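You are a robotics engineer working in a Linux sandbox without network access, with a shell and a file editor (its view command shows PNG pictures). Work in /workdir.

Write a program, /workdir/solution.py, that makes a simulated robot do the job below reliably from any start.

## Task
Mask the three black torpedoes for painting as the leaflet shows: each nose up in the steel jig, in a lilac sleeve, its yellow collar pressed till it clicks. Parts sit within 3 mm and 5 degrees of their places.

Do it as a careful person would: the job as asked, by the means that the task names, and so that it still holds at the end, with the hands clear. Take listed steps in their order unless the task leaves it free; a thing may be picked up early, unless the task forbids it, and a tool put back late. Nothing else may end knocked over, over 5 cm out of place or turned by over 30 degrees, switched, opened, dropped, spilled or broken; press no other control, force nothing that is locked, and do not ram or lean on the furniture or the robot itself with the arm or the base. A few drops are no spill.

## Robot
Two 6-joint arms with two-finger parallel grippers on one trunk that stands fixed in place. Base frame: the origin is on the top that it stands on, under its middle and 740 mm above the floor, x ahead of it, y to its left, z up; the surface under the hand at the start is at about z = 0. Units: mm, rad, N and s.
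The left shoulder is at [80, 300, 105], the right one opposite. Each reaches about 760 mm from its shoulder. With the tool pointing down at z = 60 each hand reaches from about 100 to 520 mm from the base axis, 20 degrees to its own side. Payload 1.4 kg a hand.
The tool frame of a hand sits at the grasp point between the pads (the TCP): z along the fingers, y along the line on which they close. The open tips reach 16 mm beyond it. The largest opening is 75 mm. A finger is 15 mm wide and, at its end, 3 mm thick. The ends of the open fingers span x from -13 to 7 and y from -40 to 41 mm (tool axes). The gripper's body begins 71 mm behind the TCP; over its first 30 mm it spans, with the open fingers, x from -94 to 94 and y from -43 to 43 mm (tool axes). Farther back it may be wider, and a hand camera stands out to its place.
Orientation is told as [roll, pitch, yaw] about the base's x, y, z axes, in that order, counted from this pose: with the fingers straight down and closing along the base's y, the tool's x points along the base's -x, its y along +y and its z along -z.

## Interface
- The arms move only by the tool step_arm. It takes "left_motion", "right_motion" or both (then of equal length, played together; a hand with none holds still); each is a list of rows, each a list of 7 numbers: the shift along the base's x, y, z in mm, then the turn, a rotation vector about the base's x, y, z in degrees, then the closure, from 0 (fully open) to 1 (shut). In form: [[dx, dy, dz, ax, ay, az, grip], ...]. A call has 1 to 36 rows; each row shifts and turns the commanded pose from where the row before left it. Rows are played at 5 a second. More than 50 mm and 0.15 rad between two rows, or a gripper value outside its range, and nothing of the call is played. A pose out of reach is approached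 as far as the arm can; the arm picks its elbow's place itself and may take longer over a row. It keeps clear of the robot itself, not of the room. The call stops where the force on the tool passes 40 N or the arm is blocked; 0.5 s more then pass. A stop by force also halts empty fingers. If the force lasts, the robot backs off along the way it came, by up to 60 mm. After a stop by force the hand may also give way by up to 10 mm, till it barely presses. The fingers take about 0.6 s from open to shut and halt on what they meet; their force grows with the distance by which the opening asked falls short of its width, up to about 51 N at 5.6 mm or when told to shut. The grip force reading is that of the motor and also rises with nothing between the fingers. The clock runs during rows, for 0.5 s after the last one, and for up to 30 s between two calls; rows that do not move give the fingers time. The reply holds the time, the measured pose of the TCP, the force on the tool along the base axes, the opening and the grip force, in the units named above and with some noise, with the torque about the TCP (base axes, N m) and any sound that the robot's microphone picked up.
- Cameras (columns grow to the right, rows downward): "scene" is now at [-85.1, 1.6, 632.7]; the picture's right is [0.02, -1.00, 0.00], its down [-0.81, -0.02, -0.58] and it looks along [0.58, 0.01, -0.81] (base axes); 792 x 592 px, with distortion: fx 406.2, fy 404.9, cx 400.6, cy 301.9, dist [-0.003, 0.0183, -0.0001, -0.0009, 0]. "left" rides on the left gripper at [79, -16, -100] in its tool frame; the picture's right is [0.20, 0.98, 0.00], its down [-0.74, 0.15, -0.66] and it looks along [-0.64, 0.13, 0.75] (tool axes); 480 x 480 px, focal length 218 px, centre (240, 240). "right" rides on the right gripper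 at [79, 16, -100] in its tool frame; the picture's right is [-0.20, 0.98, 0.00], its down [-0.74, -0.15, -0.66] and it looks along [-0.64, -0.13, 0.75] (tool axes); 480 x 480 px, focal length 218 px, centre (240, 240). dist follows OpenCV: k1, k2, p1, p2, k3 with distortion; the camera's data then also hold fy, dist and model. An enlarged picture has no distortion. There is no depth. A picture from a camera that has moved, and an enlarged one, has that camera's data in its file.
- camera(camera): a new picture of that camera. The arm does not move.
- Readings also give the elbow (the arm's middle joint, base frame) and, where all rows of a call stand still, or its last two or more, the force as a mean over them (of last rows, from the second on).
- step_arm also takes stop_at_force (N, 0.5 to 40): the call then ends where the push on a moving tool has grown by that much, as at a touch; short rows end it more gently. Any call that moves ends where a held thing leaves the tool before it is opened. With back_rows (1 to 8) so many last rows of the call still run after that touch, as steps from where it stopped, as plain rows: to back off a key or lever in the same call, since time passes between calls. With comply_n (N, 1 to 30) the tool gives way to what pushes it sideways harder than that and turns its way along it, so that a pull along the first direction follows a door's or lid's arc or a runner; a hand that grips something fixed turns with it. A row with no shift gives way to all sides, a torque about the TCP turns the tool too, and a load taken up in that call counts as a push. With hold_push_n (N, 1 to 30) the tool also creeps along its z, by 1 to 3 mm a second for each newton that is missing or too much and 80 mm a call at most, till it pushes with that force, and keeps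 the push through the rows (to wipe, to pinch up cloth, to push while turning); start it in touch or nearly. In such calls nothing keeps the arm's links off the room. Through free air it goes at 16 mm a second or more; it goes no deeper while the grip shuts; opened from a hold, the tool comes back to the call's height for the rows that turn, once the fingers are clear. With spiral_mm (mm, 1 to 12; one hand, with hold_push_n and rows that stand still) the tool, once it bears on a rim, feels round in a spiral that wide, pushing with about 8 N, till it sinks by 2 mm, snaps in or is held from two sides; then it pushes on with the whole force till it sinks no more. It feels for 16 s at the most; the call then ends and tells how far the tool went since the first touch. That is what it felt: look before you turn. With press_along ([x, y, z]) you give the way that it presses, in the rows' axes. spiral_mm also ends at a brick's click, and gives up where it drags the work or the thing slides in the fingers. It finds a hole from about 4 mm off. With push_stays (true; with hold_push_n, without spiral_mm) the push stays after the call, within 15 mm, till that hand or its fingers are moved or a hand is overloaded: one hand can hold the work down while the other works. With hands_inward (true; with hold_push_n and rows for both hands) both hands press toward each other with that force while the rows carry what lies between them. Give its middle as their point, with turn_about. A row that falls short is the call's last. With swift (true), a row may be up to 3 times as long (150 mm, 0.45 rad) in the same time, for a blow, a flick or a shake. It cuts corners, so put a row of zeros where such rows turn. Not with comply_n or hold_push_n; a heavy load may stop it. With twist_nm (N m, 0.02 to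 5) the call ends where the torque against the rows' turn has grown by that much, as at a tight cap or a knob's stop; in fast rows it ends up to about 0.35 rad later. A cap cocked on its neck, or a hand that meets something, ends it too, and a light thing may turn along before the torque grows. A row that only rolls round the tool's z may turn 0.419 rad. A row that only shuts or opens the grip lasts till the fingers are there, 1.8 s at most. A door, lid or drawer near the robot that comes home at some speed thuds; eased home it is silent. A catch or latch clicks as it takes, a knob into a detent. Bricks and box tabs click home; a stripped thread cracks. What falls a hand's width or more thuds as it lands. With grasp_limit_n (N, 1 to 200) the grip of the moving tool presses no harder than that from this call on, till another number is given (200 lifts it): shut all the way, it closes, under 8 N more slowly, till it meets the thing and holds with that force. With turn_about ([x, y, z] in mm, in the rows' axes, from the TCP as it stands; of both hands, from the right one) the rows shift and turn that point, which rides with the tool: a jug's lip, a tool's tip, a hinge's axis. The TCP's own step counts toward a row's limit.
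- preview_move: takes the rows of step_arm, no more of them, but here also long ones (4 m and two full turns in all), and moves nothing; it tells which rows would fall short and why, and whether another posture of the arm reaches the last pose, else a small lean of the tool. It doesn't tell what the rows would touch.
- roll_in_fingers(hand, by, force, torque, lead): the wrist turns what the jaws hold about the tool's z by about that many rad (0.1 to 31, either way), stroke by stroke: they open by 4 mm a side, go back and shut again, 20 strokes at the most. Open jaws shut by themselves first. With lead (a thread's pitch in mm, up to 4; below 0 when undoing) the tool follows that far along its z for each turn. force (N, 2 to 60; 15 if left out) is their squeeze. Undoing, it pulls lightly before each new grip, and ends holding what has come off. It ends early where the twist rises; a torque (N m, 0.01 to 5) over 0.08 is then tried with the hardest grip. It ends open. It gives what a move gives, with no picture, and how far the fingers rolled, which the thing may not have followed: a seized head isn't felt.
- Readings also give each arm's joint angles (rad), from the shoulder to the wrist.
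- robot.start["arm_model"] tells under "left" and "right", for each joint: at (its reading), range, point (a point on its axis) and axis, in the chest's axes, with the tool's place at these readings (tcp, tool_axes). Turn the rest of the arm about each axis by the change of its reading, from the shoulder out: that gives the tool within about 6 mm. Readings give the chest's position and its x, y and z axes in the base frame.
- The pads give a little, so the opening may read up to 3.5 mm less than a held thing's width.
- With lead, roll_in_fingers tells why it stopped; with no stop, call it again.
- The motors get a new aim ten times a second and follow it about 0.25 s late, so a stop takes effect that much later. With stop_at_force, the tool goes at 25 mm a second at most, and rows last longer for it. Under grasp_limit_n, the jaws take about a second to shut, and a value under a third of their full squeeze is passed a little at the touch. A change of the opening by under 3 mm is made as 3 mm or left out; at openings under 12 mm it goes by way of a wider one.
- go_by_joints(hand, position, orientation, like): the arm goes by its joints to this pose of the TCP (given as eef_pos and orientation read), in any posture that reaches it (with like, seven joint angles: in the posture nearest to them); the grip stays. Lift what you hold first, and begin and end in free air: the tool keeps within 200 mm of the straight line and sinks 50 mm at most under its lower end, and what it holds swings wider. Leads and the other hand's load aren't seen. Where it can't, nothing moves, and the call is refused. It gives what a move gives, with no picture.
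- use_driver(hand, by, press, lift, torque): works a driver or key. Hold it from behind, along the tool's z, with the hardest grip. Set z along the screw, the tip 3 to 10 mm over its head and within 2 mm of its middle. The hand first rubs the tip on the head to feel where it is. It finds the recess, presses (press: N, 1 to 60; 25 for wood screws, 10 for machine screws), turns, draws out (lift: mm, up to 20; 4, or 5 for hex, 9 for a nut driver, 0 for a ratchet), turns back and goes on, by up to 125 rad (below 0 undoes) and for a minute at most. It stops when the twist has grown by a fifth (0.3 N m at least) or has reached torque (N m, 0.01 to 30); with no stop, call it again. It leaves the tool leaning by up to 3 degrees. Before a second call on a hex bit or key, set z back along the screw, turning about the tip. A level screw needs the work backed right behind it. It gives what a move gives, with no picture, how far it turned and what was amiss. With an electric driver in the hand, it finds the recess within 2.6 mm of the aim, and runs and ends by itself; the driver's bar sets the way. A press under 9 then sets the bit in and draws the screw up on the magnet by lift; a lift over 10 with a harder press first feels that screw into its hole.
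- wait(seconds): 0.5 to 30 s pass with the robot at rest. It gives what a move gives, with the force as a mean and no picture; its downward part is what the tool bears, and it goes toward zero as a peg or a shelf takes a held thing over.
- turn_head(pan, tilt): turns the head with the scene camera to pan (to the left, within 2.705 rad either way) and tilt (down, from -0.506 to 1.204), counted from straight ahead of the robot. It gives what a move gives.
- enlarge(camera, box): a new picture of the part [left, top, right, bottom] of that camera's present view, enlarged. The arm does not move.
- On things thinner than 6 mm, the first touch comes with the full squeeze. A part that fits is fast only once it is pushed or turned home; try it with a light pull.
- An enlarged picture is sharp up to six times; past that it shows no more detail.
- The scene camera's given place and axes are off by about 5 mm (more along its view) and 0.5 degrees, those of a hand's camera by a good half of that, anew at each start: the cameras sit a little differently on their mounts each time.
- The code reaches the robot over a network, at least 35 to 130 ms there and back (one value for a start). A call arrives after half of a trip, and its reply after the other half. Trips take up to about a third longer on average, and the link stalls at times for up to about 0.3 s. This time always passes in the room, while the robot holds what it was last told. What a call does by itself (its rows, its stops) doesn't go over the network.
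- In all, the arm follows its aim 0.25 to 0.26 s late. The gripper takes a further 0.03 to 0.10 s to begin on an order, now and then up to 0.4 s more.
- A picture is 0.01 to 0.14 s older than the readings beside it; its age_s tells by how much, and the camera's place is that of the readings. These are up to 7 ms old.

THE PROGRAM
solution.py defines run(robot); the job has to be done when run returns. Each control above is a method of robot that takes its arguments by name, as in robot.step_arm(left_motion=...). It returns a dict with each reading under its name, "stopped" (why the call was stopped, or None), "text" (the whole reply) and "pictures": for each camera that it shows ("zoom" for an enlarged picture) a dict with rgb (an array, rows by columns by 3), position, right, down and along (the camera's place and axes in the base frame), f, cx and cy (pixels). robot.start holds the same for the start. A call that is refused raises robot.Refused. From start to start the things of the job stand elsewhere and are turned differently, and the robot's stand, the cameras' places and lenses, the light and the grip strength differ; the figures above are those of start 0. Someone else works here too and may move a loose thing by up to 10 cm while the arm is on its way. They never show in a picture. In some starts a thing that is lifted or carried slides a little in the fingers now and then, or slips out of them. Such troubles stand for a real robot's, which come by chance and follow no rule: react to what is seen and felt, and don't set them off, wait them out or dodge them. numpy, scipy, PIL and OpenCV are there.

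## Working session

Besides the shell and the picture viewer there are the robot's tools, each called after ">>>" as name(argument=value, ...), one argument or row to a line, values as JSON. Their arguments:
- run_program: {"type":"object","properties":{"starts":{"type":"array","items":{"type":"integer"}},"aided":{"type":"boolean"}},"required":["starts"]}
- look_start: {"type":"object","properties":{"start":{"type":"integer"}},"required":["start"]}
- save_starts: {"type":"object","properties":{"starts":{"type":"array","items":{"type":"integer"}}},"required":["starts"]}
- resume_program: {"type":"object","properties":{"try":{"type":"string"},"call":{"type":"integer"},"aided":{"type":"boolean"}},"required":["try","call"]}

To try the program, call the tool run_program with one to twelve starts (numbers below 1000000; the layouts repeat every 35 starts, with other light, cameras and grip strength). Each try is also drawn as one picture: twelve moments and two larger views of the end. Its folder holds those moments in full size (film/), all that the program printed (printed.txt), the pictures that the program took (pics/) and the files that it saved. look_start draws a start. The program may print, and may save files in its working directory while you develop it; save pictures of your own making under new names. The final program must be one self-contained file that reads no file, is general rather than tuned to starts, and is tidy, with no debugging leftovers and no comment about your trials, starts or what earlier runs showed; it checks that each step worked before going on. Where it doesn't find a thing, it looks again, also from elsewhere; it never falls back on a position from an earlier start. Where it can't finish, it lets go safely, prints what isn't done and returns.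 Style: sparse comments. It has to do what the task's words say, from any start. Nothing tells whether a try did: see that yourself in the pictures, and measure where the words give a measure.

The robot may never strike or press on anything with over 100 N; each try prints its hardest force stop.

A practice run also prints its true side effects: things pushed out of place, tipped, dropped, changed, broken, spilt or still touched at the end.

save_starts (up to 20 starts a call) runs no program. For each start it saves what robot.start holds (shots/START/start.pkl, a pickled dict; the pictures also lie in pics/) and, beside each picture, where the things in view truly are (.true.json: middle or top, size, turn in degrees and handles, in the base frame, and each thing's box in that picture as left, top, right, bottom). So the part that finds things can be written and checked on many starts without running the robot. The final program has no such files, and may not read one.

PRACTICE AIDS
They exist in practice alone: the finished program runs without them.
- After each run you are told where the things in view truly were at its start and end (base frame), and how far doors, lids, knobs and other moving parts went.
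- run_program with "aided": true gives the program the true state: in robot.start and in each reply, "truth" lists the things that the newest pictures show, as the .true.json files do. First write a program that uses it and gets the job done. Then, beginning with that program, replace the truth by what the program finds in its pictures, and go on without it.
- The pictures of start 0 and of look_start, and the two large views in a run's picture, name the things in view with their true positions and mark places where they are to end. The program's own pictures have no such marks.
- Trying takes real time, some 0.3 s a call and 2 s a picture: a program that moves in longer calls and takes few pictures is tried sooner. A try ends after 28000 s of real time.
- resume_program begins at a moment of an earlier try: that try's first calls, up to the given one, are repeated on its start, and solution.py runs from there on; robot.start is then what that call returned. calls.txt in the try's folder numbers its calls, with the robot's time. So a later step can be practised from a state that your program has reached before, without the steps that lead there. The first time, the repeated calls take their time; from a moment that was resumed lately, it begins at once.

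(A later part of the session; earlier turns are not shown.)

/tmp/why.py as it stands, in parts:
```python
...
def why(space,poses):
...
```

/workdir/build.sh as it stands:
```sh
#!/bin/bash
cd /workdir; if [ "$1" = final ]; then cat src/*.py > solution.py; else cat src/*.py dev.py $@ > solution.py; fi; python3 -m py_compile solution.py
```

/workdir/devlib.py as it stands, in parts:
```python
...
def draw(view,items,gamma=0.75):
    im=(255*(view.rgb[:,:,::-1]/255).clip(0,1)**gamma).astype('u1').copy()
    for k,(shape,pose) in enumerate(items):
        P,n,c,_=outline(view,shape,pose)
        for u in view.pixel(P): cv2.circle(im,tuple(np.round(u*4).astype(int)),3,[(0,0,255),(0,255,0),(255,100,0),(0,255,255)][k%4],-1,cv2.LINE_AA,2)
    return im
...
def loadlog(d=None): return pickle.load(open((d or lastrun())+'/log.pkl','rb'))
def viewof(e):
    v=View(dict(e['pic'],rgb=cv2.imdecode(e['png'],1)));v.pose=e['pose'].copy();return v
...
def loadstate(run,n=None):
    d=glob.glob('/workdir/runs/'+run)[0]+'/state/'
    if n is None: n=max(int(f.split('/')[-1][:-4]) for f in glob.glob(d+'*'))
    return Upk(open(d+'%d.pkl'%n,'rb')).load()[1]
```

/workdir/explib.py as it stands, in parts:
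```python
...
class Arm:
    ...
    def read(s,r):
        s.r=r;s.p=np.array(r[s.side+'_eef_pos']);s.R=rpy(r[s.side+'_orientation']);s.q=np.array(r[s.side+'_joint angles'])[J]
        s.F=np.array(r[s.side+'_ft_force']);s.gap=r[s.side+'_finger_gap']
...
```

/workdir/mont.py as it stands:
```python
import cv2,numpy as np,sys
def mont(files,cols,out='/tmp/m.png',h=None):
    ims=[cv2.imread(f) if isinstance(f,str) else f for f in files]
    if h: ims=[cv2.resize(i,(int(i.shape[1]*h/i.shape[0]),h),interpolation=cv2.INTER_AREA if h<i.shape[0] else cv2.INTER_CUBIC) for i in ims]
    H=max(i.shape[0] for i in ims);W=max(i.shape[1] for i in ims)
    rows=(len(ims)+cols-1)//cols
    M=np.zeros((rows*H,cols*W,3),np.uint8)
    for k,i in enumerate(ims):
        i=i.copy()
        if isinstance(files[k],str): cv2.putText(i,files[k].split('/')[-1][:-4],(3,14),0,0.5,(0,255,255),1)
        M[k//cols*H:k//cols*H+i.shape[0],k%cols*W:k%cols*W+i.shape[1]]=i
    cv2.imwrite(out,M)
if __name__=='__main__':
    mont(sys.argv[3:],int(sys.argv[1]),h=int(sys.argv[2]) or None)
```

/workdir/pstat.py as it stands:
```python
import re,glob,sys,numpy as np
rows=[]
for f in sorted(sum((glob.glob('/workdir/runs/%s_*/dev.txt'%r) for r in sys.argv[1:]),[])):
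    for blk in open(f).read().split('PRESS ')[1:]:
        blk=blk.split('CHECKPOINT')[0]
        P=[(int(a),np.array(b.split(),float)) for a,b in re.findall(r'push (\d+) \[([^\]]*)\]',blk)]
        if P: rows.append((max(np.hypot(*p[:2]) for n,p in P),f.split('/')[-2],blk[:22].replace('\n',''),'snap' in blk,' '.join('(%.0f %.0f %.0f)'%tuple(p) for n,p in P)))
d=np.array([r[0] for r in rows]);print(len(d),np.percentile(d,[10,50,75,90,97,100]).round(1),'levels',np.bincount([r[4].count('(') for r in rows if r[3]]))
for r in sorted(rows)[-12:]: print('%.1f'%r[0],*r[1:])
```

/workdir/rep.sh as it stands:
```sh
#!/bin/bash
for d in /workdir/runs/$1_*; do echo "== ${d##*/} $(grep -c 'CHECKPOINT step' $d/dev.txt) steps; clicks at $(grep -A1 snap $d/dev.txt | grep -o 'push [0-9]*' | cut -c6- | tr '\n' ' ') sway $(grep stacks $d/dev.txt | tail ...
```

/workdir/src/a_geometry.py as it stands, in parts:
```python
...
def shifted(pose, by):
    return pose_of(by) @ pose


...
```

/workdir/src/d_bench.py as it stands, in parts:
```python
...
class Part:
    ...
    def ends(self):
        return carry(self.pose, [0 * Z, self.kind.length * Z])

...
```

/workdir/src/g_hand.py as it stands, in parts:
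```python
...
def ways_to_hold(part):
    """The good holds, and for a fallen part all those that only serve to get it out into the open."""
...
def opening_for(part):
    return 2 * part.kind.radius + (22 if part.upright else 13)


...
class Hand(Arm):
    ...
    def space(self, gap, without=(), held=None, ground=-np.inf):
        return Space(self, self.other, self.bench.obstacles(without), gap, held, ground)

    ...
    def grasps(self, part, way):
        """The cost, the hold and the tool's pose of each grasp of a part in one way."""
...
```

```bash
cd /workdir; cp -r src old/v021; ./rep.sh 021 | grep -E "==|TROUBLE" | grep -v purpose | cut -c1-120; grep -B7 "TROUBLE the right arm stopped" runs/021_start{14,38}/dev.txt | grep -v '!!' | cut -c9-150; python3 pstat.py 021 | cut -c1-130; cat > /tmp/why3.py <<'E'
import sys;sys.path.insert(0,'/workdir')
exec(open('/tmp/why.py').read().split('for s in')[0])
job=loadstate('021_start40')
for part in job.bench.loose:
    if part.upright: continue
    print(part.ends.ravel(),job.bench.back)
    for h in job.hands:
        sp=h.space(opening_for(part),without=[part],ground=part.ground);R=[]
        for way in ways_to_hold(part):
            for c,hold,at in h.grasps(part,way):
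                w=why(sp,[shifted(at,50*Z),at,shifted(at,68*Z)]);R.append((min(float(w[0].split()[1])*100,w[1][0][0]),way[:2],w))
        for r in sorted(R)[-4:]: print(h.side,r)
E
python3 /tmp/why3.py
```

```text
== 021_start14 20 steps; clicks at 12 16 16  sway [-0.1 0.3][-0.6 0.2][-0.5 0.5]
[493 704s] TROUBLE the right arm stopped: stopped in row 4 (right hand): the force on the tool passed its limit at 40 N 
== 021_start20 16 steps; clicks at 12 16 12  sway [-0.2 0.3][-0.5 -0.3][-0.4 0.4]
== 021_start34 20 steps; clicks at 12 16 8  sway [0.6 0.1][-0.4 -0.3][-0.4 0.4]
== 021_start36 16 steps; clicks at 12 12  sway [ 0.0 -0.0][-0.1 0.1][0.0 0.2]
[443 612s] TROUBLE no collar is within reach
[448 612s] TROUBLE no collar is within reach
[453 612s] TROUBLE no collar is within reach
== 021_start37 16 steps; clicks at 12 12 16  sway [-0.3 0.2][-0.6 -0.0][-0.4 0.1]
== 021_start38 25 steps; clicks at 8 12 12  sway [-0.2 -0.2][-0.3 0.1][-0.4 0.6]
[499 708s] TROUBLE the right arm stopped: stopped in row 5 (right hand): the force on the tool passed its limit at 40 N 
[526 757s] TROUBLE the right arm stopped: stopped in row 2 (right hand): the held thing left the tool; the commanded pos
== 021_start39 17 steps; clicks at 16 16 16  sway [0.0 0.1][-0.1 -0.2][-0.3 0.0]
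== 021_start40 6 steps; clicks at  sway [ 0.0 -0.1][0.4 0.1]
[133 161s] TROUBLE no torpedo is within reach
[141 161s] TROUBLE no torpedo is within reach
[154 161s] TROUBLE no torpedo is within reach
_start14/dev.txt-[484 688s] PRESS right 0 32 tilt 24 sway [ 0.0  0.4 -0.0]
_start14/dev.txt-[486 695s]    grip (17,) gap 17.0 N 0.1
_start14/dev.txt-[487 696s]    slid [ 1.0 -2.4 21.6] F [3.8 1.1 2.7] gap 17.0 TRUE [ 387 -175  160] t180 154.0
_start14/dev.txt-[488 696s]        fit anchor 1.00 1.00 [ 0.0 -1.3  0.2 -0.0 -0.0  0.0]
_start14/dev.txt-[491 700s]    slid [-1.0  0.6  2.0] F [3.6 1.3 2.4] gap 17.0 TRUE [ 387 -175  160] t180 154.0
_start14/dev.txt-[492 702s]    push 4 [-2.8 -2.0 -2.0] F [-0.3  0.3  5.2] gap 17.0 TRUE [ 386 -175  160] t180 154.0
_start14/dev.txt:[493 704s] TROUBLE the right arm stopped: stopped in row 4 (right hand): the force on the tool passed its limit at 40 N (the 

_start38/dev.txt-[490 695s]    slid [ 0.2  1.5 20.0] F [4.6 2.8 3.7] gap 17.1 TRUE [387 -60 160] t180 154.0
_start38/dev.txt-[491 695s]        fit anchor 1.00 1.00 [-2.1 -0.5 -0.3  0.0 -0.0  0.0]
_start38/dev.txt-[495 700s]    slid [-0.7  0.2 -0.1] F [3.8 3.0 1.6] gap 17.1 TRUE [387 -60 160] t180 154.0
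_start38/dev.txt-[496 703s]    push 4 [ 1.1  0.9 -1.4] F [1.6 0.3 7.8] gap 17.1 TRUE [389 -59 160] t179 153.0
_start38/dev.txt-[497 704s]    push 8 [-0.3  0.3 -2.1] F [ 0.9  0.0 13.7] gap 17.1 TRUE [388 -59 160] t179 154.0
_start38/dev.txt-[498 706s]    push 12 [-1.6 -1.0 -2.9] F [ 1.3  0.3 15.5] gap 17.3 TRUE [388 -60 160] t180 154.0
_start38/dev.txt:[499 708s] TROUBLE the right arm stopped: stopped in row 5 (right hand): the force on the tool passed its limit at 40 N (the 

_start38/dev.txt-[523 742s]    grip (0, 2) gap 22.4 N 6.5
_start38/dev.txt-[524 744s] CHECKPOINT down
_start38/dev.txt:[526 757s] TROUBLE the right arm stopped: stopped in row 2 (right hand): the held thing left the tool; the commanded pose is 
28 [ 1.4  3.3  4.1  5.8  7.3 10.7] levels [ 0  0  2 10  8]
3.4 021_start14 right 0 32 tilt 24 swa False (-3 -2 -2)
3.5 021_start39 right 1 32 tilt 24 swa True (-0 1 -0) (-1 2 -2) (-0 2 -2) (1 3 -4)
3.7 021_start37 right 1 32 tilt 24 swa True (2 2 -1) (1 4 -2) (1 3 -4)
3.7 021_start37 right 2 32 tilt 24 swa True (-2 1 -1) (-2 2 -3) (-1 4 -4)
4.1 021_start38 left 2 32 tilt 30 sway True (-1 0 -2) (-4 2 -4)
4.2 021_start34 right 0 32 tilt 24 swa True (-3 -1 -1) (-4 -2 -2)
4.2 021_start36 left 1 32 tilt 30 sway True (-3 -2 -1) (-3 -1 -2) (-4 -0 -4)
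4.6 021_start34 right 1 32 tilt 24 swa False (-2 1 -2) (-1 -0 -2) (-3 -2 -5) (-3 -2 -8) (-4 -3 -13)
5.8 021_start38 right 0 32 tilt 30 swa False (-0 -2 -2) (-0 -1 -2) (-3 -2 -6) (-4 -3 -7) (-4 -4 -13)
5.9 021_start14 right 0 32 tilt 24 swa False (-3 -0 -2) (-4 -0 -6) (-5 -1 -7) (-5 -1 -9) (-6 -2 -14)
6.5 021_start38 right 0 32 tilt 30 swa False (-0 -2 -2) (-1 -1 -2) (0 -2 -2) (-4 -2 -7) (-5 -4 -13)
10.7 021_start34 right 1 32 tilt 30 swa False (-6 -1 -2) (-6 -1 -2) (-7 -2 -3) (-10 -4 -9)
[ 545.28   50.46   16.09  543.88 -117.5    19.36] 552.8767186401922
left (-31, (128, 86), ('room 0.13 J3', [(-31, 'box3'), (24, 'box2'), (34, 'box0')]))
left (-30, (128, 104), ('room 0.01 J3', [(-30, 'box3'), (24, 'box2'), (34, 'box0')]))
left (-29, (128, 122), ('room -0.20 J3', [(-29, 'box3'), (24, 'box2'), (34, 'box0')]))
left (-27, (128, 140), ('room -0.20 J3', [(-27, 'box3'), (25, 'box2'), (35, 'box0')]))
right (-28, (110, 86), ('room -0.01 J3', [(-28, 'box3'), (28, 'box2'), (38, 'box0')]))
right (-28, (128, 122), ('room 0.30 J3', [(-28, 'box3'), (24, 'box2'), (34, 'box0')]))
right (-27, (110, 104), ('room -0.20 J3', [(-27, 'box3'), (28, 'box2'), (38, 'box0')]))
right (-27, (128, 140), ('room 0.22 J3', [(-27, 'box3'), (24, 'box2'), (34, 'box0')]))
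```

```bash
cd /workdir && cat > /tmp/a.py <<'E'
import sys;sys.path.insert(0,'/workdir')
from devlib import *
ims=[]
for s in (40,36):
    L=loadlog('/workdir/runs/021_start%d'%s)
    e=max([e for e in L[-60:] if e['tag']=='check_guesses' and e['n']>50],key=lambda e:max(f['match'] for f in e['fits']))
    ims.append(draw(viewof(e),[]))
    e=[e for e in L if e['cam']=='scene' and e['tag']=='survey'][-1]
    if s==40: ims.append(draw(viewof(e),[])[100:400,200:600])
mont(ims,3,h=380)
E
python3 /tmp/a.py
```

```text
(no output)
```

View /tmp/m.png

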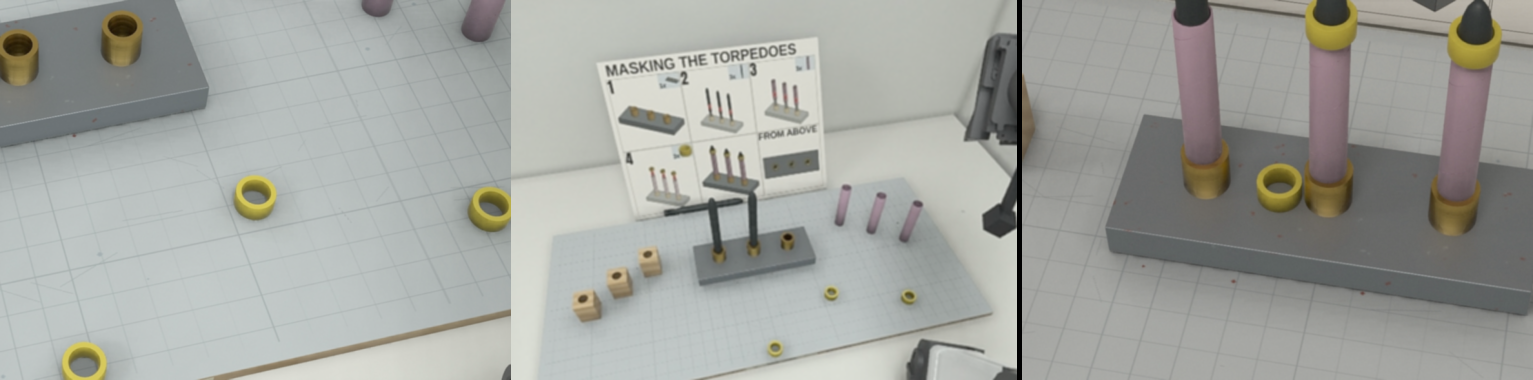

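```bash
cd /workdir && ./build.sh
```

```text
(no output)
```

>>> run_program(
  starts=[70,71,72,73,74,75,76,77,78,79,80,81],
)

```text
start 70: the program ran to its end; ended at 596 s after 430 calls; force stops 0; side effects: none; picture: runs/022_start70/film.png
truly, at the start (base frame, mm): primed torpedo middle [407.0, 180.0, 94.0], turned -90.0 degrees; lilac masking sleeve middle [437.0, -200.0, 59.0], turned -90.0 degrees; primed torpedo middle [372.0, 235.0, 94.0], turned -90.0 degrees; lilac masking sleeve middle [401.0, -251.0, 60.0], turned -93.0 degrees; primed torpedo middle [337.0, 290.0, 94.0], turned -90.0 degrees; lilac masking sleeve middle [367.0, -310.0, 59.0], turned -90.0 degrees; yellow masking collar middle [201.0, 46.0, 16.0], turned -126.0 degrees; yellow masking collar middle [269.0, 174.0, 16.0], turned -140.0 degrees; yellow masking collar middle [251.0, 113.0, 16.0], turned 25.0 degrees; spray jig middle [387.0, -10.0, 33.0], turned -90.0 degrees; masking board middle [357.0, -10.0, 28.0], turned -90.0 degrees; leaflet middle [642.0, -10.0, 133.0], turned -90.0 degrees
truly, at the end (base frame, mm): primed torpedo middle [387.0, 55.0, 100.0], turned -110.0 degrees; lilac masking sleeve middle [387.0, -75.0, 105.0], turned -72.0 degrees; primed torpedo middle [387.0, -10.0, 100.0], turned -117.0 degrees; lilac masking sleeve middle [387.0, -10.0, 105.0], turned -88.0 degrees; primed torpedo middle [387.0, -75.0, 100.0], turned -123.0 degrees; lilac masking sleeve middle [387.0, 55.0, 105.0], turned -66.0 degrees; yellow masking collar middle [387.0, -10.0, 160.0], turned -140.0 degrees; yellow masking collar middle [387.0, -75.0, 160.0], turned -165.0 degrees; yellow masking collar middle [387.0, 55.0, 160.0], turned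 22.0 degrees
the collar is not where it was
All three torpedoes are masked.

start 71: the program ran to its end; ended at 567 s after 411 calls; force stops 0; side effects: none; picture: runs/022_start71/film.png
truly, at the start (base frame, mm): primed torpedo middle [407.0, 280.0, 94.0], turned -90.0 degrees; lilac masking sleeve middle [437.0, -100.0, 59.0], turned -90.0 degrees; primed torpedo middle [372.0, 335.0, 94.0], turned -90.0 degrees; lilac masking sleeve middle [402.0, -155.0, 59.0], turned -90.0 degrees; primed torpedo middle [337.0, 390.0, 94.0], turned -90.0 degrees; lilac masking sleeve middle [367.0, -210.0, 59.0], turned -90.0 degrees; yellow masking collar middle [202.0, -55.0, 16.0], turned 18.0 degrees; yellow masking collar middle [254.0, -150.0, 16.0], turned -91.0 degrees; yellow masking collar middle [217.0, 67.0, 16.0], turned 121.0 degrees; spray jig middle [387.0, 90.0, 33.0], turned -90.0 degrees; masking board middle [357.0, 90.0, 28.0], turned -90.0 degrees; leaflet middle [642.0, 90.0, 133.0], turned -90.0 degrees
truly, at the end (base frame, mm): primed torpedo middle [387.0, 155.0, 100.0], turned -121.0 degrees; lilac masking sleeve middle [387.0, 25.0, 105.0], turned -87.0 degrees; primed torpedo middle [387.0, 90.0, 100.0], turned -127.0 degrees; lilac masking sleeve middle [387.0, 90.0, 105.0], turned -56.0 degrees; primed torpedo middle [387.0, 25.0, 100.0], turned -134.0 degrees; lilac masking sleeve middle [387.0, 155.0, 105.0], turned -68.0 degrees; yellow masking collar middle [387.0, 90.0, 160.0], turned 41.0 degrees; yellow masking collar middle [387.0, 25.0, 160.0], turned -79.0 degrees; yellow masking collar middle [387.0, 155.0, 160.0], turned 156.0 degrees; masking board middle [357.0, 90.0, 28.0], turned -90.0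 degrees; spray jig middle [387.0, 90.0, 33.0], turned -90.0 degrees
All three torpedoes are masked.

start 72: the program ran to its end; ended at 565 s after 415 calls; force stops 0; side effects: none; picture: runs/022_start72/film.png
truly, at the start (base frame, mm): primed torpedo middle [407.0, 80.0, 94.0], turned -90.0 degrees; lilac masking sleeve middle [437.0, -300.0, 59.0], turned -90.0 degrees; primed torpedo middle [372.0, 135.0, 94.0], turned -90.0 degrees; lilac masking sleeve middle [402.0, -355.0, 59.0], turned -90.0 degrees; primed torpedo middle [337.0, 190.0, 94.0], turned -90.0 degrees; lilac masking sleeve middle [367.0, -410.0, 59.0], turned -90.0 degrees; yellow masking collar middle [258.0, -348.0, 16.0], turned -93.0 degrees; yellow masking collar middle [226.0, -157.0, 16.0], turned -74.0 degrees; yellow masking collar middle [203.0, -213.0, 16.0], turned 36.0 degrees; spray jig middle [387.0, -110.0, 33.0], turned -90.0 degrees; masking board middle [357.0, -110.0, 28.0], turned -90.0 degrees; leaflet middle [642.0, -110.0, 133.0], turned -90.0 degrees; blue tray middle [247.0, 635.0, 13.0], turned -90.0 degrees
truly, at the end (base frame, mm): primed torpedo middle [387.0, -45.0, 100.0], turned -116.0 degrees; lilac masking sleeve middle [388.0, -175.0, 105.0], turned -68.0 degrees; primed torpedo middle [387.0, -110.0, 100.0], turned -130.0 degrees; lilac masking sleeve middle [387.0, -110.0, 105.0], turned -61.0 degrees; primed torpedo middle [387.0, -175.0, 100.0], turned -131.0 degrees; lilac masking sleeve middle [387.0, -45.0, 105.0], turned -59.0 degrees; yellow masking collar middle [387.0, -45.0, 160.0], turned -12.0 degrees; yellow masking collar middle [387.0, -110.0, 160.0], turned -104.0 degrees; yellow masking collar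 middle [387.0, -175.0, 160.0], turned 70.0 degrees; blue tray middle [247.0, 635.0, 13.0], turned -90.0 degrees; spray jig middle [387.0, -110.0, 33.0], turned -90.0 degrees; masking board middle [357.0, -110.0, 28.0], turned -90.0 degrees
All three torpedoes are masked.

start 73: the program ran to its end; ended at 596 s after 433 calls; force stops 0; side effects: none; picture: runs/022_start73/film.png
truly, at the start (base frame, mm): primed torpedo middle [407.0, 130.0, 94.0], turned -90.0 degrees; lilac masking sleeve middle [437.0, -250.0, 59.0], turned -90.0 degrees; primed torpedo middle [372.0, 185.0, 94.0], turned -90.0 degrees; lilac masking sleeve middle [402.0, -306.0, 59.0], turned -87.0 degrees; primed torpedo middle [337.0, 240.0, 94.0], turned -90.0 degrees; lilac masking sleeve middle [367.0, -360.0, 59.0], turned -90.0 degrees; yellow masking collar middle [189.0, -192.0, 16.0], turned -24.0 degrees; yellow masking collar middle [312.0, -416.0, 16.0], turned -32.0 degrees; yellow masking collar middle [203.0, 20.0, 16.0], turned -109.0 degrees; spray jig middle [387.0, -60.0, 33.0], turned -90.0 degrees; masking board middle [357.0, -60.0, 28.0], turned -90.0 degrees; leaflet middle [647.0, -57.0, 133.0], turned -89.0 degrees; blue tray middle [247.0, 685.0, 13.0], turned -90.0 degrees
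truly, at the end (base frame, mm): primed torpedo middle [387.0, 5.0, 100.0], turned -106.0 degrees; lilac masking sleeve middle [387.0, -125.0, 105.0], turned -69.0 degrees; primed torpedo middle [387.0, -60.0, 100.0], turned -123.0 degrees; lilac masking sleeve middle [387.0, -60.0, 105.0], turned -69.0 degrees; primed torpedo middle [387.0, -125.0, 100.0], turned -135.0 degrees; lilac masking sleeve middle [387.0, 5.0, 105.0], turned -55.0 degrees; yellow masking collar middle [387.0, -125.0, 160.0], turned 8.0 degrees; yellow masking collar middle [387.0, -60.0, 160.0], turned 60.0 degrees; yellow masking collar middle [387.0, 5.0, 160.0], turned -110.0 degrees; blue tray middle [247.0, 685.0, 13.0], turned -90.0 degrees
All three torpedoes are masked.

start 74: the program ran to its end; ended at 588 s after 423 calls; force stops 0; side effects: none; picture: runs/022_start74/film.png
truly, at the start (base frame, mm): primed torpedo middle [357.0, 80.0, 94.0], turned -90.0 degrees; lilac masking sleeve middle [388.0, -300.0, 59.0], turned -81.0 degrees; primed torpedo middle [322.0, 135.0, 94.0], turned -90.0 degrees; lilac masking sleeve middle [352.0, -355.0, 59.0], turned -90.0 degrees; primed torpedo middle [287.0, 190.0, 94.0], turned -90.0 degrees; lilac masking sleeve middle [317.0, -410.0, 59.0], turned -90.0 degrees; yellow masking collar middle [253.0, -274.0, 16.0], turned 86.0 degrees; yellow masking collar middle [235.0, -126.0, 16.0], turned -5.0 degrees; spray jig middle [337.0, -110.0, 33.0], turned -90.0 degrees; masking board middle [307.0, -110.0, 28.0], turned -90.0 degrees; leaflet middle [598.0, -139.0, 133.0], turned -91.0 degrees; blue tray middle [197.0, 635.0, 13.0], turned -90.0 degrees
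truly, at the end (base frame, mm): primed torpedo middle [337.0, -45.0, 100.0], turned -115.0 degrees; lilac masking sleeve middle [337.0, -110.0, 105.0], turned -68.0 degrees; primed torpedo middle [337.0, -110.0, 100.0], turned -133.0 degrees; lilac masking sleeve middle [337.0, -45.0, 105.0], turned -50.0 degrees; primed torpedo middle [337.0, -175.0, 100.0], turned -132.0 degrees; lilac masking sleeve middle [337.0, -175.0, 105.0], turned -29.0 degrees; yellow masking collar middle [337.0, -110.0, 160.0], turned 46.0 degrees; yellow masking collar middle [337.0, -175.0, 160.0], turned 131.0 degrees; yellow masking collar middle [337.0, -45.0, 160.0], turned 4.0 degrees; spray jig middle [337.0, -110.0, 33.0], turned -90.0 degrees; masking board middle [307.0, -110.0, 28.0], turned -90.0 degrees; blue tray middle [197.0, 635.0, 13.0], turned -90.0 degrees
All three torpedoes are masked.

start 75: the program ran to its end; ended at 555 s after 414 calls; force stops 0; side effects: none; picture: runs/022_start75/film.png
truly, at the start (base frame, mm): primed torpedo middle [407.0, 80.0, 94.0], turned -90.0 degrees; lilac masking sleeve middle [437.0, -300.0, 59.0], turned -90.0 degrees; primed torpedo middle [372.0, 135.0, 94.0], turned -90.0 degrees; lilac masking sleeve middle [402.0, -355.0, 59.0], turned -90.0 degrees; primed torpedo middle [337.0, 190.0, 94.0], turned -90.0 degrees; lilac masking sleeve middle [367.0, -410.0, 59.0], turned -90.0 degrees; yellow masking collar middle [236.0, -356.0, 16.0], turned 106.0 degrees; yellow masking collar middle [195.0, -103.0, 16.0], turned -22.0 degrees; yellow masking collar middle [275.0, -226.0, 16.0], turned 44.0 degrees; spray jig middle [387.0, -110.0, 33.0], turned -90.0 degrees; masking board middle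 [357.0, -110.0, 28.0], turned -90.0 degrees; leaflet middle [643.0, -101.0, 133.0], turned -90.0 degrees; blue tray middle [247.0, 635.0, 13.0], turned -90.0 degrees
truly, at the end (base frame, mm): primed torpedo middle [387.0, -45.0, 100.0], turned -116.0 degrees; lilac masking sleeve middle [387.0, -175.0, 105.0], turned -68.0 degrees; primed torpedo middle [387.0, -110.0, 100.0], turned -131.0 degrees; lilac masking sleeve middle [387.0, -110.0, 105.0], turned -61.0 degrees; primed torpedo middle [387.0, -175.0, 100.0], turned -129.0 degrees; lilac masking sleeve middle [387.0, -45.0, 105.0], turned -58.0 degrees; yellow masking collar middle [387.0, -175.0, 160.0], turned -169.0 degrees; yellow masking collar middle [387.0, -45.0, 160.0], turned -13.0 degrees; yellow masking collar middle [387.0, -110.0, 160.0], turned 85.0 degrees; blue tray middle [247.0, 635.0, 13.0], turned -90.0 degrees; spray jig middle [387.0, -110.0, 33.0], turned -90.0 degrees; masking board middle [357.0, -110.0, 28.0], turned -90.0 degrees
All three torpedoes are masked.

start 76: the program ran to its end; ended at 559 s after 434 calls; force stops 0; side effects: none; picture: runs/022_start76/film.png
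truly, at the start (base frame, mm): primed torpedo middle [407.0, 80.0, 94.0], turned -90.0 degrees; lilac masking sleeve middle [437.0, -300.0, 59.0], turned -90.0 degrees; primed torpedo middle [372.0, 135.0, 94.0], turned -90.0 degrees; lilac masking sleeve middle [402.0, -355.0, 59.0], turned -90.0 degrees; primed torpedo middle [337.0, 190.0, 94.0], turned -90.0 degrees; lilac masking sleeve middle [367.0, -410.0, 59.0], turned -90.0 degrees; yellow masking collar middle [185.0, -163.0, 16.0], turned -109.0 degrees; yellow masking collar middle [303.0, -366.0, 16.0], turned -171.0 degrees; yellow masking collar middle [232.0, -353.0, 16.0], turned -53.0 degrees; spray jig middle [387.0, -110.0, 33.0], turned -90.0 degrees; masking board middle [357.0, -110.0, 28.0], turned -90.0 degrees; leaflet middle [642.0, -110.0, 133.0], turned -90.0 degrees; blue tray middle [247.0, 635.0, 13.0], turned -90.0 degrees
truly, at the end (base frame, mm): primed torpedo middle [387.0, -45.0, 100.0], turned -115.0 degrees; lilac masking sleeve middle [387.0, -175.0, 105.0], turned -57.0 degrees; primed torpedo middle [387.0, -110.0, 100.0], turned -130.0 degrees; lilac masking sleeve middle [387.0, -110.0, 105.0], turned -61.0 degrees; primed torpedo middle [387.0, -175.0, 100.0], turned -133.0 degrees; lilac masking sleeve middle [387.0, -45.0, 105.0], turned -58.0 degrees; yellow masking collar middle [387.0, -175.0, 160.0], turned -88.0 degrees; yellow masking collar middle [387.0, -45.0, 160.0], turned -111.0 degrees; yellow masking collar middle [387.0, -110.0, 160.0], turned 39.0 degrees; blue tray middle [247.0, 635.0, 13.0], turned -90.0 degrees; spray jig middle [387.0, -110.0, 33.0], turned -90.0 degrees; masking board middle [357.0, -110.0, 28.0], turned -90.0 degrees
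the collar is not where it was
All three torpedoes are masked.

start 77: the program ran to its end; ended at 552 s after 416 calls; force stops 0; side effects: none; picture: runs/022_start77/film.png
truly, at the start (base frame, mm): primed torpedo middle [407.0, 80.0, 94.0], turned -90.0 degrees; lilac masking sleeve middle [437.0, -300.0, 59.0], turned -90.0 degrees; primed torpedo middle [372.0, 135.0, 94.0], turned -90.0 degrees; lilac masking sleeve middle [402.0, -355.0, 59.0], turned -90.0 degrees; primed torpedo middle [337.0, 190.0, 94.0], turned -90.0 degrees; lilac masking sleeve middle [367.0, -410.0, 59.0], turned -90.0 degrees; yellow masking collar middle [193.0, -194.0, 16.0], turned 74.0 degrees; yellow masking collar middle [306.0, 47.0, 16.0], turned 8.0 degrees; yellow masking collar middle [252.0, -120.0, 16.0], turned -119.0 degrees; spray jig middle [387.0, -110.0, 33.0], turned -90.0 degrees; masking board middle [357.0, -110.0, 28.0], turned -90.0 degrees; leaflet middle [645.0, -92.0, 133.0], turned -91.0 degrees; blue tray middle [247.0, 635.0, 13.0], turned -90.0 degrees
truly, at the end (base frame, mm): primed torpedo middle [387.0, -45.0, 100.0], turned -115.0 degrees; lilac masking sleeve middle [387.0, -175.0, 105.0], turned -56.0 degrees; primed torpedo middle [387.0, -110.0, 100.0], turned -128.0 degrees; lilac masking sleeve middle [387.0, -110.0, 105.0], turned -60.0 degrees; primed torpedo middle [388.0, -175.0, 100.0], turned -130.0 degrees; lilac masking sleeve middle [387.0, -45.0, 105.0], turned -58.0 degrees; yellow masking collar middle [388.0, -175.0, 160.0], turned 99.0 degrees; yellow masking collar middle [387.0, -45.0, 160.0], turned 0.0 degrees; yellow masking collar middle [387.0, -110.0, 160.0], turned -121.0 degrees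; blue tray middle [247.0, 635.0, 13.0], turned -90.0 degrees; spray jig middle [387.0, -110.0, 33.0], turned -90.0 degrees; masking board middle [357.0, -110.0, 28.0], turned -90.0 degrees
All three torpedoes are masked.

start 78: the simulator could not run this start; take another

start 79: the program ran to its end; ended at 563 s after 401 calls; force stops 0; side effects: none; picture: runs/022_start79/film.png
truly, at the start (base frame, mm): primed torpedo middle [357.0, 80.0, 94.0], turned -90.0 degrees; lilac masking sleeve middle [387.0, -300.0, 59.0], turned -86.0 degrees; primed torpedo middle [322.0, 135.0, 94.0], turned -90.0 degrees; lilac masking sleeve middle [352.0, -355.0, 59.0], turned -90.0 degrees; primed torpedo middle [287.0, 190.0, 94.0], turned -90.0 degrees; lilac masking sleeve middle [317.0, -410.0, 59.0], turned -90.0 degrees; yellow masking collar middle [180.0, -28.0, 16.0], turned -136.0 degrees; yellow masking collar middle [253.0, -120.0, 16.0], turned 8.0 degrees; spray jig middle [337.0, -110.0, 33.0], turned -90.0 degrees; masking board middle [307.0, -110.0, 28.0], turned -90.0 degrees; leaflet middle [592.0, -110.0, 133.0], turned -90.0 degrees; blue tray middle [197.0, 635.0, 13.0], turned -90.0 degrees
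truly, at the end (base frame, mm): primed torpedo middle [337.0, -45.0, 100.0], turned -117.0 degrees; lilac masking sleeve middle [338.0, -110.0, 105.0], turned -75.0 degrees; primed torpedo middle [337.0, -110.0, 100.0], turned -114.0 degrees; lilac masking sleeve middle [337.0, -45.0, 105.0], turned -51.0 degrees; primed torpedo middle [337.0, -175.0, 100.0], turned -128.0 degrees; lilac masking sleeve middle [337.0, -175.0, 105.0], turned -27.0 degrees; yellow masking collar middle [337.0, -45.0, 160.0], turned -160.0 degrees; yellow masking collar middle [337.0, -110.0, 160.0], turned -134.0 degrees; yellow masking collar middle [337.0, -175.0, 160.0], turned 26.0 degrees; spray jig middle [337.0, -110.0, 33.0], turned -90.0 degrees; blue tray middle [197.0, 635.0, 13.0], turned -90.0 degrees; masking board middle [307.0, -110.0, 28.0], turned -90.0 degrees
All three torpedoes are masked.

start 80: the program ran to its end; ended at 678 s after 496 calls; force stops 0; side effects: none; picture: runs/022_start80/film.png
truly, at the start (base frame, mm): primed torpedo middle [357.0, 30.0, 94.0], turned -90.0 degrees; lilac masking sleeve middle [387.0, -349.0, 59.0], turned -89.0 degrees; primed torpedo middle [322.0, 85.0, 94.0], turned -90.0 degrees; lilac masking sleeve middle [352.0, -405.0, 59.0], turned -90.0 degrees; primed torpedo middle [287.0, 140.0, 94.0], turned -90.0 degrees; lilac masking sleeve middle [317.0, -460.0, 59.0], turned -90.0 degrees; yellow masking collar middle [212.0, -441.0, 16.0], turned 64.0 degrees; yellow masking collar middle [138.0, -195.0, 16.0], turned -43.0 degrees; yellow masking collar middle [179.0, -123.0, 16.0], turned -92.0 degrees; blue tray middle [197.0, 585.0, 13.0], turned -90.0 degrees; spray jig middle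 [337.0, -160.0, 33.0], turned -90.0 degrees; masking board middle [307.0, -160.0, 28.0], turned -90.0 degrees
truly, at the end (base frame, mm): primed torpedo middle [337.0, -95.0, 100.0], turned -120.0 degrees; lilac masking sleeve middle [337.0, -225.0, 105.0], turned -48.0 degrees; primed torpedo middle [337.0, -160.0, 100.0], turned -134.0 degrees; lilac masking sleeve middle [337.0, -160.0, 105.0], turned -58.0 degrees; primed torpedo middle [337.0, -225.0, 100.0], turned -128.0 degrees; lilac masking sleeve middle [337.0, -95.0, 105.0], turned -46.0 degrees; yellow masking collar middle [337.0, -160.0, 160.0], turned 153.0 degrees; yellow masking collar middle [337.0, -225.0, 160.0], turned -86.0 degrees; yellow masking collar middle [337.0, -95.0, 160.0], turned -65.0 degrees; spray jig middle [337.0, -160.0, 33.0], turned -90.0 degrees; blue tray middle [197.0, 585.0, 13.0], turned -90.0 degrees; masking board middle [307.0, -160.0, 28.0], turned -90.0 degrees
the collar is not between the fingers
the collar is not between the fingers
the left arm stopped: stopped in row 10 (left hand): the held thing left the tool; the commanded pose is now the measured one
All three torpedoes are masked.

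start 81: the program ran to its end; ended at 563 s after 419 calls; force stops 0; side effects: none; picture: runs/022_start81/film.png
truly, at the start (base frame, mm): primed torpedo middle [407.0, 80.0, 94.0], turned -90.0 degrees; lilac masking sleeve middle [437.0, -300.0, 59.0], turned -90.0 degrees; primed torpedo middle [372.0, 135.0, 94.0], turned -90.0 degrees; lilac masking sleeve middle [402.0, -355.0, 59.0], turned -90.0 degrees; primed torpedo middle [337.0, 190.0, 94.0], turned -90.0 degrees; lilac masking sleeve middle [367.0, -410.0, 59.0], turned -90.0 degrees; yellow masking collar middle [265.0, -247.0, 16.0], turned 78.0 degrees; yellow masking collar middle [288.0, -457.0, 16.0], turned -20.0 degrees; yellow masking collar middle [254.0, -92.0, 16.0], turned 98.0 degrees; spray jig middle [387.0, -110.0, 33.0], turned -90.0 degrees; masking board middle [357.0, -110.0, 28.0], turned -90.0 degrees; leaflet middle [642.0, -110.0, 133.0], turned -90.0 degrees; blue tray middle [247.0, 635.0, 13.0], turned -90.0 degrees
truly, at the end (base frame, mm): primed torpedo middle [387.0, -45.0, 100.0], turned -121.0 degrees; lilac masking sleeve middle [387.0, -175.0, 105.0], turned -56.0 degrees; primed torpedo middle [387.0, -110.0, 100.0], turned -131.0 degrees; lilac masking sleeve middle [387.0, -110.0, 105.0], turned -57.0 degrees; primed torpedo middle [387.0, -175.0, 100.0], turned -105.0 degrees; lilac masking sleeve middle [387.0, -45.0, 105.0], turned -58.0 degrees; yellow masking collar middle [387.0, -175.0, 160.0], turned 127.0 degrees; yellow masking collar middle [387.0, -45.0, 160.0], turned 56.0 degrees; yellow masking collar middle [387.0, -110.0, 160.0], turned 93.0 degrees; blue tray middle [247.0, 635.0, 13.0], turned -90.0 degrees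; spray jig middle [387.0, -110.0, 33.0], turned -90.0 degrees; masking board middle [357.0, -110.0, 28.0], turned -90.0 degrees
All three torpedoes are masked.
```

```bash
cd /workdir && ls && cat build.sh && ./rep.sh 022 2>&1 | tail -80
```

```text
__pycache__
build.sh
cmap.py
dev.py
devlib.py
e1.py
e2.py
ed.py
explib.py
ins.py
kin.py
low.py
lyingtest.py
matchstat.py
mont.py
old
pics
pics.py
pstat.py
rep.sh
runs
shapefit.py
shots
solution.py
src
start0
vis.py
x1.py
x_drop.py
#!/bin/bash
cd /workdir; if [ "$1" = final ]; then cat src/*.py > solution.py; else cat src/*.py dev.py $@ > solution.py; fi; python3 -m py_compile solution.py
== 022_start70 14 steps; clicks at 12 8 8  sway [0.2 0.0][ 0.0 -0.1][-0.1 0.3]
[315 433s] TROUBLE the collar is not where it was
== 022_start71 13 steps; clicks at 16 12 12  sway [0.5 0.1][0.2 0.0][0.3 0.2]
== 022_start72 13 steps; clicks at 8 12 8  sway [0.4 0.3][0.3 0.4][-0.2 -0.1]
== 022_start73 13 steps; clicks at 16 20 12  sway [-0.3 -0.3][-0.5 -0.3][-0.3 0.4]
== 022_start74 13 steps; clicks at 16 16 12  sway [-0.0 -0.3][-0.3 -0.1][-0.4 -0.0]
== 022_start75 13 steps; clicks at 12 12 12  sway [-0.1 0.5][0.2 0.2][0.0 0.3]
== 022_start76 14 steps; clicks at 16 16 12  sway [-0.0 0.3][-0.0 0.5][-0.2 0.0]
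[311 402s] TROUBLE the collar is not where it was
== 022_start77 13 steps; clicks at 8 8 8  sway [0.4 0.3][0.0 0.2][-0.2 0.1]
== 022_start79 13 steps; clicks at 8 16 12  sway [0.0 0.3][0.6 0.1][0.3 0.1]
== 022_start80 16 steps; clicks at 12 16 12  sway [ 0.0 -0.2][ 0.3 -0.4][ 0.3 -0.2]
[374 492s] TROUBLE the collar is not between the fingers
[400 535s] TROUBLE the collar is not between the fingers
[429 594s] TROUBLE the left arm stopped: stopped in row 10 (left hand): the held thing left the tool; the commanded pose is now the measured one
== 022_start81 13 steps; clicks at 16 12 12  sway [-0.2 0.5][-0.1 0.3][-0.5 0.0]
```

```bash
cd /workdir && wc -l src/* && cat src/a_geometry.py src/b_shapes.py src/c_sight.py
```

```text
      0 src/__pycache__
    177 src/a_geometry.py
     71 src/b_shapes.py
    165 src/c_sight.py
    322 src/d_bench.py
    166 src/e_arm.py
    117 src/f_paths.py
    287 src/g_hand.py
    126 src/h_fitting.py
    171 src/i_job.py
   1602 totalwc: src/__pycache__: Is a directory
```

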